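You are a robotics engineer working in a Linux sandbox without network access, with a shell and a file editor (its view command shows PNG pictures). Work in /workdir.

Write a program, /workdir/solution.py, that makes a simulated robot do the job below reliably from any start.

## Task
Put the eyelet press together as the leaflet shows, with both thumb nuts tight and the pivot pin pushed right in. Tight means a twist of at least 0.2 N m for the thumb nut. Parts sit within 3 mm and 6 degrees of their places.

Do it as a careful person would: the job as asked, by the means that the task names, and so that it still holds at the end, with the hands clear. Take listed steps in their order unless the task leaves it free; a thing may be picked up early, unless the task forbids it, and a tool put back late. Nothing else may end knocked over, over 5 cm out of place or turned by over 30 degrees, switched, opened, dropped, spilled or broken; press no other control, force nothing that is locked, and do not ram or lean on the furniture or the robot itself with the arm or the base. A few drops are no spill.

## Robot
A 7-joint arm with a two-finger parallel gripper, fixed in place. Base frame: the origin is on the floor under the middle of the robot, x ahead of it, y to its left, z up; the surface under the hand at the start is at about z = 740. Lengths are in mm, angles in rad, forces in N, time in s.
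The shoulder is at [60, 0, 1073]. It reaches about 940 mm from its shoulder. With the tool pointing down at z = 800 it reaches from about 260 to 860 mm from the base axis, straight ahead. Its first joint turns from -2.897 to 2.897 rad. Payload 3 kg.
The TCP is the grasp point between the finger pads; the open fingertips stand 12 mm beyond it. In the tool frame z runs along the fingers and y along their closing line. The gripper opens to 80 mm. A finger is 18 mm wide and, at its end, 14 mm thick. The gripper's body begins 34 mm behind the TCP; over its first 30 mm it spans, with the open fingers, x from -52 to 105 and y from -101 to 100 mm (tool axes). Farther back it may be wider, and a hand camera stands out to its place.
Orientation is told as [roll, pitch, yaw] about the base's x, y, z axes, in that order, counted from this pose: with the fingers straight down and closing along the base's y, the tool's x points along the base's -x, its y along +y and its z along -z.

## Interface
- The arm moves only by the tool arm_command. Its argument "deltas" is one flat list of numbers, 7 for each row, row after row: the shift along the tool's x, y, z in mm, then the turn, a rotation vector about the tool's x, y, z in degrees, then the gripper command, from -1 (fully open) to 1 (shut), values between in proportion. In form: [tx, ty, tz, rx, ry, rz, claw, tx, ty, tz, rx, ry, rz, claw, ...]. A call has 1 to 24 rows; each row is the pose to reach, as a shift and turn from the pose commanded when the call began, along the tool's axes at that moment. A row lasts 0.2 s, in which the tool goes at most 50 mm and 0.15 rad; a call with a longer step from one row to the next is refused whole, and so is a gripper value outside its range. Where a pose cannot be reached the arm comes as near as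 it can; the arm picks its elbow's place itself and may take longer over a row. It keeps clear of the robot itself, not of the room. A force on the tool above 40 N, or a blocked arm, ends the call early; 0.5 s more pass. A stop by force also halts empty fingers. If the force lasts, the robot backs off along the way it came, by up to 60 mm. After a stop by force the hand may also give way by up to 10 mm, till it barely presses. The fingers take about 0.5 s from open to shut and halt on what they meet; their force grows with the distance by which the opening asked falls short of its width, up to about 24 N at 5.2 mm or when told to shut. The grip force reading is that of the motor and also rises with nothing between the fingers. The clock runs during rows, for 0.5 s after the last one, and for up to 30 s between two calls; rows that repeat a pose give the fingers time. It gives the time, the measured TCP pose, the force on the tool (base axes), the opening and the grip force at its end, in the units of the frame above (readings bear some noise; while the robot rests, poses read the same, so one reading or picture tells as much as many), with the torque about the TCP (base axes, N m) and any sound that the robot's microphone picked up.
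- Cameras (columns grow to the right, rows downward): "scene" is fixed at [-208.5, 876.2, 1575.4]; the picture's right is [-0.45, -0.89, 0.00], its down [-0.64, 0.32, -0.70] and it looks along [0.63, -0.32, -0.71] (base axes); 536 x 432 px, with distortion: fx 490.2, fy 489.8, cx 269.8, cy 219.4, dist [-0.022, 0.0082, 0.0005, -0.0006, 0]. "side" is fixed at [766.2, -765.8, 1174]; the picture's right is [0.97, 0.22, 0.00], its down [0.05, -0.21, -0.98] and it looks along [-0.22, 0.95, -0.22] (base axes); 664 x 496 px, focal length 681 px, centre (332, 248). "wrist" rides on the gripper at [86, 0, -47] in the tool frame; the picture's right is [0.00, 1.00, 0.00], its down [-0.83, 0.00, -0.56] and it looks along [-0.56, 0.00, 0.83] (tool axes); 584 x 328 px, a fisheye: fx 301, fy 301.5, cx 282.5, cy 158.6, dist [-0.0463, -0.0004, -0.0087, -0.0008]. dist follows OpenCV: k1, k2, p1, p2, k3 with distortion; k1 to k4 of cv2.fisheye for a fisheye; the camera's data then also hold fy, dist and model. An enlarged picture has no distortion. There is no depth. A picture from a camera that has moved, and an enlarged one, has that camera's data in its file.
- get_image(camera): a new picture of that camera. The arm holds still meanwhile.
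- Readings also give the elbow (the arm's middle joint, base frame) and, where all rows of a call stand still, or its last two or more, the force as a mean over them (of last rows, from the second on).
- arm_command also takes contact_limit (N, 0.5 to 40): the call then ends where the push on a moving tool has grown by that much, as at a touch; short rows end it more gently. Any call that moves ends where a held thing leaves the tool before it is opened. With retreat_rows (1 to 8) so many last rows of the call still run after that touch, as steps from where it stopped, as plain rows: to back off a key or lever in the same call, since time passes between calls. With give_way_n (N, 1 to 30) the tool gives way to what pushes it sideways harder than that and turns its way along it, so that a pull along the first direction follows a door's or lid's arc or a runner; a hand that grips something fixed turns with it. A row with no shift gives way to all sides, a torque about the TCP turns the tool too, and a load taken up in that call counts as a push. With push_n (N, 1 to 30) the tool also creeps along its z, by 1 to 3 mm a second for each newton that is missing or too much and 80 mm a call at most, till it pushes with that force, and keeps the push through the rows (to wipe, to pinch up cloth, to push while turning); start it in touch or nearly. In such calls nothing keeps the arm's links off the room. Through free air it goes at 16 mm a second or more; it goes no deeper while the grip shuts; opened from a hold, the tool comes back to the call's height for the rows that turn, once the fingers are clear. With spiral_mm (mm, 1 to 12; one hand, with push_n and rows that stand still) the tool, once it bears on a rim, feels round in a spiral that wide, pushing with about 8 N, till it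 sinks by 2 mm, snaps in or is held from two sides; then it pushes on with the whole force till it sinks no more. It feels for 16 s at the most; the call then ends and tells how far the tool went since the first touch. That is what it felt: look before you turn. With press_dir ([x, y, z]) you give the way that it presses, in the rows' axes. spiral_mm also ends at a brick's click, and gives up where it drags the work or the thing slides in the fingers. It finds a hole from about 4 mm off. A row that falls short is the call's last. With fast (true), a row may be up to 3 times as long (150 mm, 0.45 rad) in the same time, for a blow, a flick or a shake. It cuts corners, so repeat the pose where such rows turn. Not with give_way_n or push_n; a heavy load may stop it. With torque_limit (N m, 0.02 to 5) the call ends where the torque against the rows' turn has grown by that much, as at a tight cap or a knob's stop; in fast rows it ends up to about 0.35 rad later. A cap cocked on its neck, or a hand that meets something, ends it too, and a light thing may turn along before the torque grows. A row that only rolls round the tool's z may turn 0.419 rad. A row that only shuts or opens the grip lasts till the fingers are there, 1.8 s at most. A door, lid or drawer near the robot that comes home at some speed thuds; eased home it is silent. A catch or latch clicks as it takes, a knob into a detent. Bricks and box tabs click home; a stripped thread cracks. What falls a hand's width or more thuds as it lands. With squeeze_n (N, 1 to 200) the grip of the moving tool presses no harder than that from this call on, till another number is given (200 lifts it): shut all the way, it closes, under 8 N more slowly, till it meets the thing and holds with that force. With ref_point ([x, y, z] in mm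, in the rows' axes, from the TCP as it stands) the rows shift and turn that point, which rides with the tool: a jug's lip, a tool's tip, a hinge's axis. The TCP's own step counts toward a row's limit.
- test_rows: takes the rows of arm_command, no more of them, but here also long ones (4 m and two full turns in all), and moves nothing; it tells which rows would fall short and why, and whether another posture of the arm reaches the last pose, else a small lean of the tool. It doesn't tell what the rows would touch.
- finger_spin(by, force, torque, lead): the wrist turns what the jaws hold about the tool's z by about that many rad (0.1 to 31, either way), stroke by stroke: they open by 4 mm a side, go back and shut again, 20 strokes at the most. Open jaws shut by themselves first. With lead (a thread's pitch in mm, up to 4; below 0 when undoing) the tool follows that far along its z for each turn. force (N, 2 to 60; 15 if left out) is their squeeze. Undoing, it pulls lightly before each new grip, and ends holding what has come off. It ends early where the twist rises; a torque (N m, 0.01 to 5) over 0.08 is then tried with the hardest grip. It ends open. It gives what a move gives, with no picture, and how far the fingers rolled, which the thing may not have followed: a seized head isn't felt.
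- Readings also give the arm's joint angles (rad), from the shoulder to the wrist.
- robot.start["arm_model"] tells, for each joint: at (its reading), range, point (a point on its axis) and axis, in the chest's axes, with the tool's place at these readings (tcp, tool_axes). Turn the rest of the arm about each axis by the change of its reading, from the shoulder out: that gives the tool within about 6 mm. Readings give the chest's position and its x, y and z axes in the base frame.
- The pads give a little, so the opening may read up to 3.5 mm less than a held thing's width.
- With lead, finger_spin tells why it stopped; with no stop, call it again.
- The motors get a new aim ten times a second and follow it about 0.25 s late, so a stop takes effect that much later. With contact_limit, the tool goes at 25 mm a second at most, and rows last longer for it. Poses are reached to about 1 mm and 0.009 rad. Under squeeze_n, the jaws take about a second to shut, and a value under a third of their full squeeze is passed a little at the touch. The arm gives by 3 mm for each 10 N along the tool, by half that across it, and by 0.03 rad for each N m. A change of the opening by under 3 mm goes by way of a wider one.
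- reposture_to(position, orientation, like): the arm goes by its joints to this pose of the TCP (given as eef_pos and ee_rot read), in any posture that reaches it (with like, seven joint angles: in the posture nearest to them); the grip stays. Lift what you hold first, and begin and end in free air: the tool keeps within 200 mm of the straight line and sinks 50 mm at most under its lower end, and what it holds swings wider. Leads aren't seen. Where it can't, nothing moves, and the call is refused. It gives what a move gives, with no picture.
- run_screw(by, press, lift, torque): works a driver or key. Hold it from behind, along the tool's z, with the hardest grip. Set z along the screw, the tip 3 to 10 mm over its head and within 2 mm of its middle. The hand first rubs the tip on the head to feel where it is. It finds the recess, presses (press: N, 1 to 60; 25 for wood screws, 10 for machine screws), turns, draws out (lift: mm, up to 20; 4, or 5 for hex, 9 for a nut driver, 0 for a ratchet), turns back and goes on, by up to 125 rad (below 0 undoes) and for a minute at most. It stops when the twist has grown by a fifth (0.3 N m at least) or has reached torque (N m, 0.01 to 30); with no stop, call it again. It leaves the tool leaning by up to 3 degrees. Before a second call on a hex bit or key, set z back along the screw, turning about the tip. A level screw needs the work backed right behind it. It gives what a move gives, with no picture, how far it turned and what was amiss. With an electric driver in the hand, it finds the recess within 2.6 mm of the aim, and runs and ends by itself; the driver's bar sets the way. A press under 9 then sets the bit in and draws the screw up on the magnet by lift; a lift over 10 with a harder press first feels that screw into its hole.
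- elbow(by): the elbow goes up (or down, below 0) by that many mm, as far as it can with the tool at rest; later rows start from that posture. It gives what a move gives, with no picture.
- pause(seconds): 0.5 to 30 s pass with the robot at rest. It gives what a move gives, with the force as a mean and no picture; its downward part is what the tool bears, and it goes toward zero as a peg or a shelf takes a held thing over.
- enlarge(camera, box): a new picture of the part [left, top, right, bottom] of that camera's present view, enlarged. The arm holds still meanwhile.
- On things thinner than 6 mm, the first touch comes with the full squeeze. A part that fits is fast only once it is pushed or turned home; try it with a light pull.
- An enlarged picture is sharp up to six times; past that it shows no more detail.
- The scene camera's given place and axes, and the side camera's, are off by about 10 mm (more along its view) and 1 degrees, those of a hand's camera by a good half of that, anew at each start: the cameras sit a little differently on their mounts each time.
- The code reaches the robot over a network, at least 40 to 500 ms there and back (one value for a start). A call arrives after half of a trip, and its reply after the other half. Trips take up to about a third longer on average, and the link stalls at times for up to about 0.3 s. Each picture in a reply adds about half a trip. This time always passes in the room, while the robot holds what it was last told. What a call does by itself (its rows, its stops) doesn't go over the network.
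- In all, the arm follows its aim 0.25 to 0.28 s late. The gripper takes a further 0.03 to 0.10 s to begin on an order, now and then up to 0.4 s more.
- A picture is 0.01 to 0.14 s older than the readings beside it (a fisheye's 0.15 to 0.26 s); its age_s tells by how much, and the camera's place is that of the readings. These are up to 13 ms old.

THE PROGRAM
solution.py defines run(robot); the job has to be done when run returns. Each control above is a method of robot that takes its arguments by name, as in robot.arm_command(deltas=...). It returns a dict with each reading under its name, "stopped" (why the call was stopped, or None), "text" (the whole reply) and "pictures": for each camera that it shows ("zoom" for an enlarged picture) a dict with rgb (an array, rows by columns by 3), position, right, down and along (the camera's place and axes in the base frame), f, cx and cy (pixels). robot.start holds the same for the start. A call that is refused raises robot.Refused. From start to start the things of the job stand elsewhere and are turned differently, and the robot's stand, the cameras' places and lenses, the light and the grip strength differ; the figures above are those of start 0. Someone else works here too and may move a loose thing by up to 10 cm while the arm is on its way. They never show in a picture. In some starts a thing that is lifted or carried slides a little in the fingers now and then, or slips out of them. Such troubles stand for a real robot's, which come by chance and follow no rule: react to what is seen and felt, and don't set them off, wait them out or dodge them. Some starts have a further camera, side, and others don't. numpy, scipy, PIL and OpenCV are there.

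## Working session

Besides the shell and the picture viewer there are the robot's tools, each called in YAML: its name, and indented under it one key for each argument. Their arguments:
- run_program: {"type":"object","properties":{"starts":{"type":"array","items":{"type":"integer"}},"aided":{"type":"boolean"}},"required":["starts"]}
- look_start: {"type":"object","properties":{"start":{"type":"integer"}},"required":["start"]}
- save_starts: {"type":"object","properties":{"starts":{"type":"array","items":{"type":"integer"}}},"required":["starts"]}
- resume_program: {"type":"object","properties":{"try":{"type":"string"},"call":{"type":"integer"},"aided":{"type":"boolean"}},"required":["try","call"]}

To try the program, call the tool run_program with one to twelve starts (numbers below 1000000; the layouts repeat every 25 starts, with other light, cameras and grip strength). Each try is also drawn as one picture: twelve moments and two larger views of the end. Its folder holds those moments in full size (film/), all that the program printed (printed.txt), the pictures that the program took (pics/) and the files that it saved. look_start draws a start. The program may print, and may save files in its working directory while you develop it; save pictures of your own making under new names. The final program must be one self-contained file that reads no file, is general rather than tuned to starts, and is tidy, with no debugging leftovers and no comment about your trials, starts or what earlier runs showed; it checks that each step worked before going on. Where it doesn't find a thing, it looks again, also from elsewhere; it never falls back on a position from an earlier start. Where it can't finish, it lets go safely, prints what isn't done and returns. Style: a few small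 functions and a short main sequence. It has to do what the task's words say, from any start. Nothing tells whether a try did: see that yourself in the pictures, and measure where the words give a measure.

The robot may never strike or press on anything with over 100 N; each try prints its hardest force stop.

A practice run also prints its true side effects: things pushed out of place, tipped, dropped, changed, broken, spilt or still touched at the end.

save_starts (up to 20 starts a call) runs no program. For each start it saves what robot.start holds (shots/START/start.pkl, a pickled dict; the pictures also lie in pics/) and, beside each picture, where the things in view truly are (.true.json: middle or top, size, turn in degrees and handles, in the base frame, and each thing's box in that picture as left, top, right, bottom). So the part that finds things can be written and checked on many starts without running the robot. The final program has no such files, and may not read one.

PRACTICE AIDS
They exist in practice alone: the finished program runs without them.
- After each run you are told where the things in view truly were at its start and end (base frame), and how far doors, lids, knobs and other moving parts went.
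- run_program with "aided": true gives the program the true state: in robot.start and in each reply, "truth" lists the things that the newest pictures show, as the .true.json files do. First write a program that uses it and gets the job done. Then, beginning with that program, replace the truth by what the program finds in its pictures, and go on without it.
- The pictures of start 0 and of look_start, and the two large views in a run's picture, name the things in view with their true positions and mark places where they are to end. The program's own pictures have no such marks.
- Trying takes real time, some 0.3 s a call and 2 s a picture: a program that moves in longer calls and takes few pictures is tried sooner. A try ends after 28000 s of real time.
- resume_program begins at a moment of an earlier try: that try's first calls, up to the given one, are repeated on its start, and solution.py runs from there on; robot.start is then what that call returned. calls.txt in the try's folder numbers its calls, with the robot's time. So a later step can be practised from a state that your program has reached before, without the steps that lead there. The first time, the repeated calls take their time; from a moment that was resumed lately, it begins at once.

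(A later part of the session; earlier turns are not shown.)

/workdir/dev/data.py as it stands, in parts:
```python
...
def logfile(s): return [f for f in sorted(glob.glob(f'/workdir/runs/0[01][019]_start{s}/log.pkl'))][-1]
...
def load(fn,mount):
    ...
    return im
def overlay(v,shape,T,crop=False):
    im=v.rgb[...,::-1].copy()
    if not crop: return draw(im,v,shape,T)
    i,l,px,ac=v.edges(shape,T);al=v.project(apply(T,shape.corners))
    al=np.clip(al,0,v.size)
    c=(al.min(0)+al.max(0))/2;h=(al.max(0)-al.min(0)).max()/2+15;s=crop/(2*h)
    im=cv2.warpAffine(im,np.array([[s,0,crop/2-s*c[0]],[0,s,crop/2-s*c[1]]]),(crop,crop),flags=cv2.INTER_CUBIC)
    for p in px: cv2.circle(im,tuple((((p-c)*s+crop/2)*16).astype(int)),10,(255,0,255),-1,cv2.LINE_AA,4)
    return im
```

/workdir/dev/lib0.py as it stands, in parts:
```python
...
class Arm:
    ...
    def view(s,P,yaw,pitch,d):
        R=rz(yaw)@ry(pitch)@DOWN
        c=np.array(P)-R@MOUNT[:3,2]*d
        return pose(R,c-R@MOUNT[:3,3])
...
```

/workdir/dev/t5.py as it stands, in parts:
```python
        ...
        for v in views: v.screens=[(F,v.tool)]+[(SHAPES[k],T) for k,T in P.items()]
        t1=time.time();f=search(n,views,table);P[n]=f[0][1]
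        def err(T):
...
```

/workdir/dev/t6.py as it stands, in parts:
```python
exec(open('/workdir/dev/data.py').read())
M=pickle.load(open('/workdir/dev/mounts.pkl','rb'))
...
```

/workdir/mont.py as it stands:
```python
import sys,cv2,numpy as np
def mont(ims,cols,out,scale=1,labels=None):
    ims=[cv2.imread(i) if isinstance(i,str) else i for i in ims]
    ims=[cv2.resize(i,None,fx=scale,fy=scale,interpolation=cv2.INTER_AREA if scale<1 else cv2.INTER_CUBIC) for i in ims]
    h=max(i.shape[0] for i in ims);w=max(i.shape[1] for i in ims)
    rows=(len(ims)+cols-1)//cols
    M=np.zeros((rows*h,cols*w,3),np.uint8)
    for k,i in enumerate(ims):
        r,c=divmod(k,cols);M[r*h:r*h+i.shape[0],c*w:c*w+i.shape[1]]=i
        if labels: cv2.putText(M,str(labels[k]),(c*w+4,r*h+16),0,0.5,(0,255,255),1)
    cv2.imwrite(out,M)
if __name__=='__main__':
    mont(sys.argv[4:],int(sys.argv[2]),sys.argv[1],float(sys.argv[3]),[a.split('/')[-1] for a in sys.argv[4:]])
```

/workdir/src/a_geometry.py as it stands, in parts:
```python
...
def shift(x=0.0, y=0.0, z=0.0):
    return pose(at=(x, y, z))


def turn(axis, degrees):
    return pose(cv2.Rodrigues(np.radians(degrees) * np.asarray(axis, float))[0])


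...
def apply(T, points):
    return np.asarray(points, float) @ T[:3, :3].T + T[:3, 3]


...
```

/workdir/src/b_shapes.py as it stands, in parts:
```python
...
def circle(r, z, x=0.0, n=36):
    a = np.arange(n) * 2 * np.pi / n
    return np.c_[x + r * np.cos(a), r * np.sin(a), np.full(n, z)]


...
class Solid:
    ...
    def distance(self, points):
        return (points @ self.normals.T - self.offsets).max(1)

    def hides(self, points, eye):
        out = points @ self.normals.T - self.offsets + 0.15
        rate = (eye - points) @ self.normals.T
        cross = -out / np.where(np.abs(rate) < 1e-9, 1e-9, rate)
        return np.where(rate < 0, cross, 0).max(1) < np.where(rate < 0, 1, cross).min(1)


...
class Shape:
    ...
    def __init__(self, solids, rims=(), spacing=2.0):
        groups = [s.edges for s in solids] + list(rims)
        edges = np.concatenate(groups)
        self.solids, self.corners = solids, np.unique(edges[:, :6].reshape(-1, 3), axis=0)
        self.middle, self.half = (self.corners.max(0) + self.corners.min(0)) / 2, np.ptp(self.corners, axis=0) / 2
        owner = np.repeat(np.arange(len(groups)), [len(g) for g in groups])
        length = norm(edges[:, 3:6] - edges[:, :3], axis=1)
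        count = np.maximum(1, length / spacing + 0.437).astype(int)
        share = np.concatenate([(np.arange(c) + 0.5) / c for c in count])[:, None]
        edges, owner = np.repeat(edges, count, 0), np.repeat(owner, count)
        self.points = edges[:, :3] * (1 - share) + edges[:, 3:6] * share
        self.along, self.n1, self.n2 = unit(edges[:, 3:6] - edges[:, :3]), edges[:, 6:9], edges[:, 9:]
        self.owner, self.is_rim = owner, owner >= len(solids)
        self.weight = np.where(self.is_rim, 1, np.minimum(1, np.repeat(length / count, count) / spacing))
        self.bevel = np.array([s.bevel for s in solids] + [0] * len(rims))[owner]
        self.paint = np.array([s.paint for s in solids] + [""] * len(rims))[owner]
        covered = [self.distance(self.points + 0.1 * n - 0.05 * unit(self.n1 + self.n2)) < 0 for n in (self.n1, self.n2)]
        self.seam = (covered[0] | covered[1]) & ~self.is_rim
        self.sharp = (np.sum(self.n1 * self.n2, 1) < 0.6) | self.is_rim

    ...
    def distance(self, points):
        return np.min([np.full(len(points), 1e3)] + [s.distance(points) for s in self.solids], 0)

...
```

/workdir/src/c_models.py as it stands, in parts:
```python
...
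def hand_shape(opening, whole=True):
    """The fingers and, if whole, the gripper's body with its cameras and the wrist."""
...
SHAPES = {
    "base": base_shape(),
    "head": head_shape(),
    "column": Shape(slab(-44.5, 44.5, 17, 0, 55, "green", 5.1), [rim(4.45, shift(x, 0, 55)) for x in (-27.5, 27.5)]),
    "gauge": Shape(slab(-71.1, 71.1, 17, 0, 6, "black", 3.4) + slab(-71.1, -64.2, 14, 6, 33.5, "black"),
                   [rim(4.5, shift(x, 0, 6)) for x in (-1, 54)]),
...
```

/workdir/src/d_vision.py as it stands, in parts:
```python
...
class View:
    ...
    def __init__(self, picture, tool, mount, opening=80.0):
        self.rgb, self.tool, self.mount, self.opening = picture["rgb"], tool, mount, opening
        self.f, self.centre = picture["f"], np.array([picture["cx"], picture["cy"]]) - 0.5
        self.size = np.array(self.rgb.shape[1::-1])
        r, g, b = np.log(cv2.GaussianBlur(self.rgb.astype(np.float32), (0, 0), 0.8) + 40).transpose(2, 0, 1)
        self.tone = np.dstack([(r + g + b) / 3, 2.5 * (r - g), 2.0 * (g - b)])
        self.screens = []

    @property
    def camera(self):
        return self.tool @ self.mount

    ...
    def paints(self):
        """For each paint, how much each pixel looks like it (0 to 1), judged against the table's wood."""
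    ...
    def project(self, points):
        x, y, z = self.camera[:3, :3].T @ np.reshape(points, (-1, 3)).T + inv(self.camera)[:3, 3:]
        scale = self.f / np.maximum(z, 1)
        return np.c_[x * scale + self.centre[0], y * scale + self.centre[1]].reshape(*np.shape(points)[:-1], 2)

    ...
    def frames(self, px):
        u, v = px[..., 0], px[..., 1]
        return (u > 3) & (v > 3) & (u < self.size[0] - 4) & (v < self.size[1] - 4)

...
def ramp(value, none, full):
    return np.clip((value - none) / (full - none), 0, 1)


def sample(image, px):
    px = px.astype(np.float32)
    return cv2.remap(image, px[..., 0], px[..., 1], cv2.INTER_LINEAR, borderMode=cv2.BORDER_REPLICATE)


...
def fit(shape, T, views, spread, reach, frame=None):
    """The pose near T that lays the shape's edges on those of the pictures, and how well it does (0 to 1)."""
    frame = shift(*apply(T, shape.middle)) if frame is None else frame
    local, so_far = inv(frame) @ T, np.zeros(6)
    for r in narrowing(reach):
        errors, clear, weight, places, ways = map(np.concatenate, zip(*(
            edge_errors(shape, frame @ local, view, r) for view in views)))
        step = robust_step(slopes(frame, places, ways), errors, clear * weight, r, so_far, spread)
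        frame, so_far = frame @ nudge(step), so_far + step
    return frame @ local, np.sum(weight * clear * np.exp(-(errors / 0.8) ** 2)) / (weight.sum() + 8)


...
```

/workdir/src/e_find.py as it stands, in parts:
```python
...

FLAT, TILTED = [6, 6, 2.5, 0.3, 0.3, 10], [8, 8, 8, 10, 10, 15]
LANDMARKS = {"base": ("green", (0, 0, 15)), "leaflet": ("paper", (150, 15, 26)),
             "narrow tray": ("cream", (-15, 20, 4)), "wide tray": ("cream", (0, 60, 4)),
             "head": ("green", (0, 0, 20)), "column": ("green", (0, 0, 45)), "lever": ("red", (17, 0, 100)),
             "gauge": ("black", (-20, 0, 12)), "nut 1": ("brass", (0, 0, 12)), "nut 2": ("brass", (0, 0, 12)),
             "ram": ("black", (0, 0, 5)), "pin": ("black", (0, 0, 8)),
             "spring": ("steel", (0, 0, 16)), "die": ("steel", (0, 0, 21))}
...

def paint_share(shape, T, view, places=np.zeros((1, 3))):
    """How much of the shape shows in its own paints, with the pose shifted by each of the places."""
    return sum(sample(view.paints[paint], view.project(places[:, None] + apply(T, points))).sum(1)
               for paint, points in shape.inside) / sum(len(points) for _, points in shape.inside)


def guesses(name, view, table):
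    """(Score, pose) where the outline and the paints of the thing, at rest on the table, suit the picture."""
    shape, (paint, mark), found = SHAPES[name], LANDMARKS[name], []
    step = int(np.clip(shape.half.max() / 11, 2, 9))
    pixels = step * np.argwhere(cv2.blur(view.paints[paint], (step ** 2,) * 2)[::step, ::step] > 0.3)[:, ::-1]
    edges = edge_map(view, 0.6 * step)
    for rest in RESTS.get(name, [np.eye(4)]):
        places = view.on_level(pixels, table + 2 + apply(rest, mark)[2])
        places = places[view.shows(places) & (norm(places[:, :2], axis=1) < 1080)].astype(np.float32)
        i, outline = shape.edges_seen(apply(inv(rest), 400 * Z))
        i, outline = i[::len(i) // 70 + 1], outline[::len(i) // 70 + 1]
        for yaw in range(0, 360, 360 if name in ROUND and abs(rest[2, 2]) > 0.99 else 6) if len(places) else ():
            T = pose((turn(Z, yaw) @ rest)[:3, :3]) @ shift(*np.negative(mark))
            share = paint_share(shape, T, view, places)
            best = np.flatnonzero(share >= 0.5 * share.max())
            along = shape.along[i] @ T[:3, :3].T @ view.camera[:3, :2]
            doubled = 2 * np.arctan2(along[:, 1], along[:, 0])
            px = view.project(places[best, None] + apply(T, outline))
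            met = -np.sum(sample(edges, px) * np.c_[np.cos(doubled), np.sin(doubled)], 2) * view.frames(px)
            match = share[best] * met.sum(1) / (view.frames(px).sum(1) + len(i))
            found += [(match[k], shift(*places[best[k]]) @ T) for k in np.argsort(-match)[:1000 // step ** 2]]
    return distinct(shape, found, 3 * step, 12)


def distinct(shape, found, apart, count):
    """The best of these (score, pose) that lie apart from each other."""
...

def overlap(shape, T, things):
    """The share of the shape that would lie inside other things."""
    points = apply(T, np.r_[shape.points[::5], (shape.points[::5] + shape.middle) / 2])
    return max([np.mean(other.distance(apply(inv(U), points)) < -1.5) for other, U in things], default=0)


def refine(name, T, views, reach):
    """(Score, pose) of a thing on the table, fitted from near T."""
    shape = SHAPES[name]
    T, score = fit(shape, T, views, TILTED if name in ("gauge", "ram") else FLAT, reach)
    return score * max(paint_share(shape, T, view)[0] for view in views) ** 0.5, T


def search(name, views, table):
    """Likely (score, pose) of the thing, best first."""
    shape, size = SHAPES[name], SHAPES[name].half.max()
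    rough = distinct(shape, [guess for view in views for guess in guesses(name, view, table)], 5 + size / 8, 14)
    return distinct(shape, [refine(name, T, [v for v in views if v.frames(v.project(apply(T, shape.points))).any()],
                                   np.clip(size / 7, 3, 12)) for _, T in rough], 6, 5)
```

```bash
cd /workdir && python - <<'EOF'
s=open('src/d_vision.py').read()
s=s.replace('''        r, g, b = np.log(cv2.GaussianBlur(self.rgb.astype(np.float32), (0, 0), 0.8) + 40).transpose(2, 0, 1)
''','''        rgb = self.rgb.astype(np.float32) + 20
        around = cv2.blur(cv2.blur(rgb.mean(2), (29, 29)), (29, 29))[..., None] + 12
        r, g, b = cv2.GaussianBlur((rgb / around) ** 1.5 / 1.5, (0, 0), 0.8).transpose(2, 0, 1)
''')
s=s.replace('''    return frame @ local, np.sum(weight * clear * np.exp(-(errors / 0.8) ** 2)) / (weight.sum() + 8)''','''    met = np.sum(weight * clear * np.exp(-(errors / 0.8) ** 2))
    return frame @ local, met / (weight.sum() + 0.2 * shape.weight[shape.sharp & ~shape.seam].sum())''')
open('src/d_vision.py','w').write(s)
s=open('src/b_shapes.py').read()
s=s.replace('''        self.bevel = np.array([s.bevel''','''        self.weight *= (np.bincount(owner, self.weight)[owner] / self.weight.sum()) ** -0.4 / 1.5
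        self.bevel = np.array([s.bevel''')
s=s.replace('''    def hides(self, points, eye):
        out =''','''    def top(self, xy, T):
        """The height of the solid, in this pose, over each of the places; 0 beside it."""
        normals = self.normals @ T[:3, :3].T
        up = np.where(np.abs(normals[:, 2]) < 1e-6, 1e-6, normals[:, 2])
        z = (self.offsets + normals @ T[:3, 3] - xy @ normals[:, :2].T) / up
        high = z[..., up > 0].min(-1)
        return np.where(high >= z[..., up < 0].max(-1), high, 0)

    def hides(self, points, eye):
        out =''')
open('src/b_shapes.py','w').write(s)
s=open('src/e_find.py').read()
a=s.index('def paint_share');b=s.index('def guesses')
s=s[:a]+'''def paint_share(shape, T, view, places=np.zeros((1, 3))):
    """How much of the shape shows in its own paints, with the pose shifted by each of the places."""
    return np.prod([sample(view.paints[paint], view.project(places[:, None] + apply(T, points))).mean(1)
                    ** (0.5 if paint == "steel" else 1) for paint, points in shape.inside], 0)


'''+s[b:]
a=s.index('def overlap')
s=s[:a]+'''def overlap(shape, T, things):
    """The share of the shape that would lie inside other things."""
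    points = apply(T, np.concatenate([points for _, points in shape.inside]))
    return max([np.mean(other.distance(apply(inv(U), points)) < -1) for other, U in things], default=0)


def gap_under(shape, T, things, table):
    """How far the thing is above the table or the broad thing that bears it."""
    low = apply(T, shape.corners)
    low = (low[low[:, 2] < low[:, 2].min() + 2] * 0.7 + 0.3 * apply(T, shape.middle))[:, :2], low[:, 2].min()
    tops = np.array([solid.top(low[0], U) for other, U in things for solid in other.solids] + [0 * low[0][:, 0] + table])
    return low[1] - np.median(np.where(tops < low[1] + 12, tops, table).max(0))


def refine(name, T, views, reach, things, table):
    """(Score, pose) of a thing that rests on the table or on other things, fitted from near T."""
    shape, tilts = SHAPES[name], name in ("gauge", "ram", "pin")
    views = [view for view in views if view.frames(view.project(apply(T, shape.points))).any()] or views
    if not tilts:
        ray = apply(T, LANDMARKS[name][1]) - np.mean([view.camera[:3, 3] for view in views], 0)
        T = shift(*-ray / ray[2] * gap_under(shape, T, things, table)) @ T
    T, score = fit(shape, T, views, TILTED if tilts else FLAT, reach)
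    sense = ramp(overlap(shape, T, things), 0.35, 0.05) * ramp(abs(gap_under(shape, T, things, table)), 25, 5)
    return score * sense * max(paint_share(shape, T, view)[0] for view in views) ** 0.5, T


def polish(name, T, views, things, table):
    """The best (score, pose) from T and from poses turned a little against it."""
    about, reach = shift(*apply(T, LANDMARKS[name][1])), np.clip(SHAPES[name].half.max() / 7, 3, 7)
    turns = {"lever": [turn(Z, a) for a in (-30, -15, 15, 30)], "gauge": [turn(T[:3, 1], a) for a in (-14, -7, 7, 14)],
             "ram": [turn(T[:3, 1], a) for a in (-12, 12)]}.get(name, [])
    return max((refine(name, about @ D @ inv(about) @ T, views, reach, things, table) for D in [np.eye(4)] + turns),
               key=lambda found: found[0])


def search(name, views, things, table):
    """Likely (score, pose) of the thing, best first."""
    shape, size = SHAPES[name], SHAPES[name].half.max()
    rough = [(match, T) for view in views for match, T in guesses(name, view, table) if overlap(shape, T, things) < 0.5]
    found = distinct(shape, [refine(name, T, views, np.clip(size / 7, 3, 12), things, table)
                             for _, T in distinct(shape, rough, 5 + size / 8, 16)], 10, 4)
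    return distinct(shape, [polish(name, T, views, things, table) for _, T in found], 10, 4)
'''
s=s.replace("FLAT, TILTED = [6, 6, 2.5, 0.3, 0.3, 10], [8, 8, 8, 10, 10, 15]","FLAT, TILTED = [6, 6, 0.05, 0.02, 0.02, 10], [6, 6, 1.5, 3, 3, 10]")
open('src/e_find.py','w').write(s)
s=open('dev/t5.py').read()
s=s.replace("search(n,views,table)","search(n,views,[(SHAPES[k],T) for k,T in P.items()],table)")
open('dev/t5.py','w').write(s)
EOF
cat > dev/r5.sh <<'EOF'
export OMP_NUM_THREADS=1 OPENBLAS_NUM_THREADS=1; cd /workdir; rm -f m2.png m3.png
python dev/t5.py "range(13,25)" m2 > /tmp/b.txt 2>&1 &
python dev/t5.py "range(13)" m3 > /tmp/a.txt 2>&1; wait; cat /tmp/a.txt /tmp/b.txt; python mont.py m.png 1 1 $(ls m3.png m2.png)
EOF
bash dev/r5.sh
```

```text
0  bae 24/9 let 28/0 nay 26/17 wiy 35/26 hed 43/13 con 61/13 ler 24/5 gae 40/27 nu1 31/4 nu2 30/7 ram 29/16 pin 44/14 spg 27/14 die 16/10 47
1  bae 23/10 let 25/0 nay 25/13 wiy!!91 30/30 hed 31/6 con 36/6 ler 20/6 gae 31/23 nu1 38/1 nu2 31/2 ram 30/13 pin 37/16 spg 25/20 die 15/9 42
2  bae 31/8 let 26/0 nay 26/16 wiy 30/26 hed 46/10 con 49/16 ler 20/14 gae 37/26 nu1 40/1 nu2 33/7 ram 27/20 pin 16/14 spg 33/28 die 27/8 43
3  bae 33/13 let 23/0 nay 31/21 wiy 27/26 hed 33/10 con 53/19 ler 19/8 gae 30/20 nu1 41/9 nu2 36/9 ram 31/14 pin 38/16 spg!!95 24/28 die 35/12 39
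4  bae 31/14 let 23/0 nay 27/18 wiy 33/30 hed 37/10 con 43/14 ler 17/8 gae 39/23 nu1 46/7 nu2 35/7 ram 26/13 pin 35/19 spg 26/21 die 32/14 40
5  bae 24/13 let 15/0 nay 25/16 wiy 25/19 hed 31/8 con 37/14 ler 17/9 gae 32/23 nu1 37/1 nu2 29/5 ram 26/12 pin 27/22 spg 27/10 die 10/9 36
6  bae 33/11 let 18/0 nay 27/20 wiy 27/24 hed 26/7 con 38/11 ler 18/8 gae 28/21 nu1 41/7 nu2 39/7 ram 20/13 pin 32/21 spg 32/26 die 22/12 35
7  bae 25/14 let 28/0 nay 25/20 wiy 39/30 hed 52/10 con 55/17 ler 14/5 gae 36/19 nu1 40/1 nu2 34/3 ram 28/15 pin 26/12 spg 32/18 die 23/10 37
8  bae 32/17 let 22/0 nay 33/24 wiy 37/30 hed 47/12 con 56/20 ler 22/7 gae 32/19 nu1 42/6 nu2 30/2 ram 26/11 pin 35/21 spg!!204 34/35 die 39/10 35
9  bae 38/11 let 20/0 nay 27/16 wiy 29/25 hed 39/7 con 51/14 ler 17/7 gae 39/23 nu1 40/7 nu2 32/7 ram 28/19 pin 22/11 spg 34/17 die 13/13 34
10  bae 28/14 let 26/0 nay 27/20 wiy 24/22 hed 32/10 con 48/17 ler 24/7 gae 29/20 nu1 40/9 nu2 34/5 ram 17/16 pin 34/25 spg!!147 23/27 die 35/10 31
11  bae 22/9 let 23/0 nay 28/21 wiy 33/24 hed 37/13 con 47/13 ler!!508 14/16 gae 31/24 nu1 38/5 nu2 38/5 ram 28/10 pin 29/14 spg 36/25 die 26/10 34
12  bae 32/13 let 25/0 nay 30/23 wiy 27/25 hed 38/11 con 53/7 ler 19/7 gae 30/25 nu1 46/1 nu2 40/1 ram 20/12 pin 30/18 spg 35/17 die 16/8 34
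13  bae 38/11 let 20/0 nay 29/22 wiy 28/24 hed 37/10 con 39/10 ler 20/8 gae 38/25 nu1 36/5 nu2 32/5 ram 23/15 pin 29/23 spg 30/18 die 15/11 44
14  bae 27/12 let 17/0 nay 26/14 wiy 27/20 hed 35/9 con 42/15 ler 15/7 gae 32/26 nu1 32/5 nu2 32/5 ram 22/9 pin 19/16 spg 33/20 die 21/10 42
15  bae 23/10 let 26/0 nay 32/22 wiy 32/24 hed 36/10 con 47/4 ler 20/8 gae 26/18 nu1 38/4 nu2 30/4 ram 31/9 pin 31/8 spg 34/17 die 14/11 44
16  bae 32/16 let 19/0 nay 28/18 wiy 30/25 hed 44/11 con 57/7 ler 23/6 gae 35/19 nu1 43/1 nu2 25/5 ram 33/15 pin 35/19 spg 30/15 die 14/10 43
17  bae 24/8 let 27/0 nay 26/17 wiy 31/24 hed 45/9 con 47/12 ler 21/9 gae 30/17 nu1 36/5 nu2 34/5 ram 22/15 pin!!590 28/32 spg 34/22 die 19/15 39
18  bae 32/11 let 23/0 nay 28/20 wiy 26/22 hed 32/8 con 33/0 ler 20/9 gae!!8 0/28 nu1 36/1 nu2 25/5 ram 25/13 pin 33/15 spg 21/17 die 34/8 38
19  bae 27/14 let 21/0 nay 32/23 wiy 34/31 hed 42/9 con 56/11 ler 17/10 gae!!11 0/24 nu1 34/6 nu2 28/6 ram 22/14 pin 30/12 spg 32/23 die 35/15 35
20  bae 26/15 let 25/0 nay 23/17 wiy 31/25 hed 46/9 con 46/5 ler 17/5 gae 43/32 nu1 23/0 nu2 22/4 ram 24/14 pin 26/12 spg 22/15 die 21/11 37
21  bae 23/6 let 18/0 nay 28/20 wiy 32/27 hed 42/14 con 43/11 ler 19/0 gae 25/18 nu1 29/5 nu2 28/1 ram 29/13 pin 23/8 spg 32/14 die 11/9 36
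22  bae 27/5 let 25/0 nay 33/24 wiy 34/27 hed 37/9 con 56/24 ler 21/9 gae 24/14 nu1 42/1 nu2 29/4 ram 26/14 pin 34/14 spg 34/15 die 16/10 34
23  bae 37/11 let 22/0 nay 33/22 wiy 35/23 hed 44/10 con 39/12 ler 18/7 gae!!96 14/17 nu1 41/7 nu2 32/2 ram 34/15 pin 28/8 spg 31/17 die 16/9 33
24  bae 22/18 let 31/0 nay 28/20 wiy 36/32 hed 36/11 con 41/11 ler 21/7 gae!!12 0/26 nu1 40/1 nu2 39/5 ram 43/12 pin 37/20 spg 27/23 die 28/8 36
```

```bash
cd /workdir && cat > dev/t7.py <<'EOF'
exec(open('/workdir/dev/data.py').read())
M=pickle.load(open('/workdir/dev/mounts.pkl','rb'));ims=[];labs=[]
FO={**pickle.load(open('/workdir/dev/found0.pkl','rb')),**pickle.load(open('/workdir/dev/found13.pkl','rb'))}
for n,tn,o in (('die','lower die','spring'),('spring','return spring','die')):
  for s in range(25):
    st,V,tr=load(logfile(s),M[s][0]);P=FO[s];table=M[s][1][2,3]
    if tn not in V: continue
    v=V[tn][0];things=[(SHAPES[k],T) for k,T in P.items() if k not in(n,o)];v.screens=things+[(hand_shape(80,False),v.tool)]
    T=shift(*tr[tn]['centre'][:2],P[n][2,3])
    sc,T=refine(n,T,[v],3,things,table);s2,_=refine(o,T,[v],3,things,table)
    ims.append(overlay(v,SHAPES[n],T,crop=190,dots=len(sys.argv)>1));labs.append(f'{s} {sc*100:.0f}/{s2*100:.0f}')
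mont(ims,10,'/workdir/m.png',1,labs);print(*labs,sep=' | ')
EOF
python - <<'EOF'
s=open('/workdir/dev/data.py').read()
s=s.replace("crop=False):","crop=False,dots=True):").replace("    for p in px: cv2.circle(im,tuple((((p-c)","    for p in px[:len(px)*dots]: cv2.circle(im,tuple((((p-c)")
open('/workdir/dev/data.py','w').write(s)
EOF
python dev/t7.py >/dev/null
```

```text
(no output)
```

View /workdir/m.png

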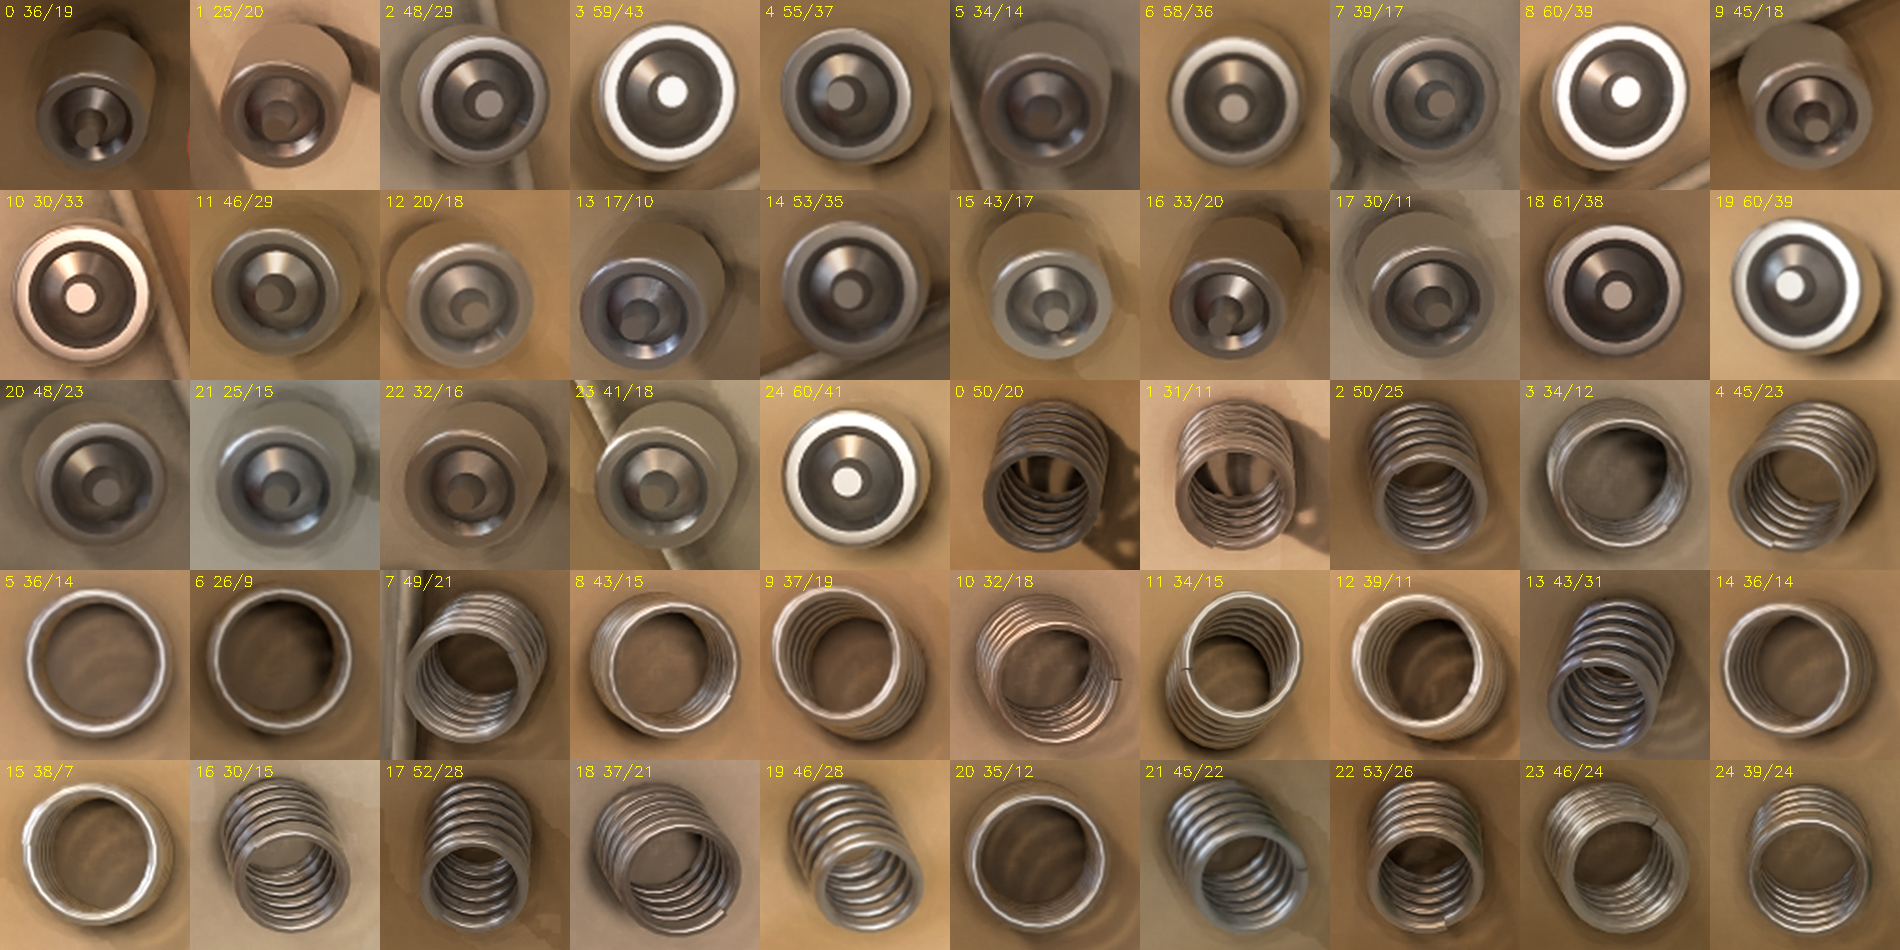

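```bash
cd /workdir && python - <<'EOF'
s=open('src/d_vision.py').read()
s=s.replace('''    met = np.sum(weight * clear * np.exp(-(errors / 0.8) ** 2))
''','''    pixel = np.mean([norm(frame[:3, 3] - view.camera[:3, 3]) / view.f for view in views])
    met = np.sum(weight * clear * np.exp(-(errors / (0.25 + 0.7 * pixel)) ** 2))
''')
open('src/d_vision.py','w').write(s)
s=open('src/e_find.py').read()
s=s.replace('''    return score * sense * max(paint_share(shape, T, view)[0] for view in views) ** 0.5, T
''','''    return score * sense * max((paint_share(shape, T, v)[0] for v in views if v.wide), default=1) ** 0.5, T
''')
open('src/e_find.py','w').write(s)
s=open('src/d_vision.py').read()
s=s.replace("        self.screens = []\n","        self.wide, self.screens = self.f < 600, []\n")
open('src/d_vision.py','w').write(s)
EOF
python dev/t7.py
```

```text
0 41/19 | 1 42/28 | 2 58/28 | 3 64/37 | 4 56/34 | 5 46/22 | 6 57/32 | 7 52/22 | 8 65/35 | 9 53/17 | 10 24/30 | 11 51/33 | 12 17/18 | 13 19/9 | 14 55/35 | 15 52/19 | 16 40/22 | 17 49/22 | 18 62/34 | 19 63/34 | 20 48/25 | 21 45/19 | 22 50/23 | 23 53/18 | 24 65/33 | 0 48/19 | 1 41/19 | 2 44/21 | 3 32/23 | 4 39/23 | 5 39/27 | 6 35/29 | 7 44/20 | 8 41/26 | 9 42/29 | 10 40/25 | 11 31/24 | 12 38/27 | 13 35/24 | 14 35/24 | 15 41/26 | 16 35/18 | 17 44/23 | 18 38/22 | 19 39/22 | 20 33/21 | 21 39/18 | 22 46/21 | 23 43/23 | 24 38/26
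```

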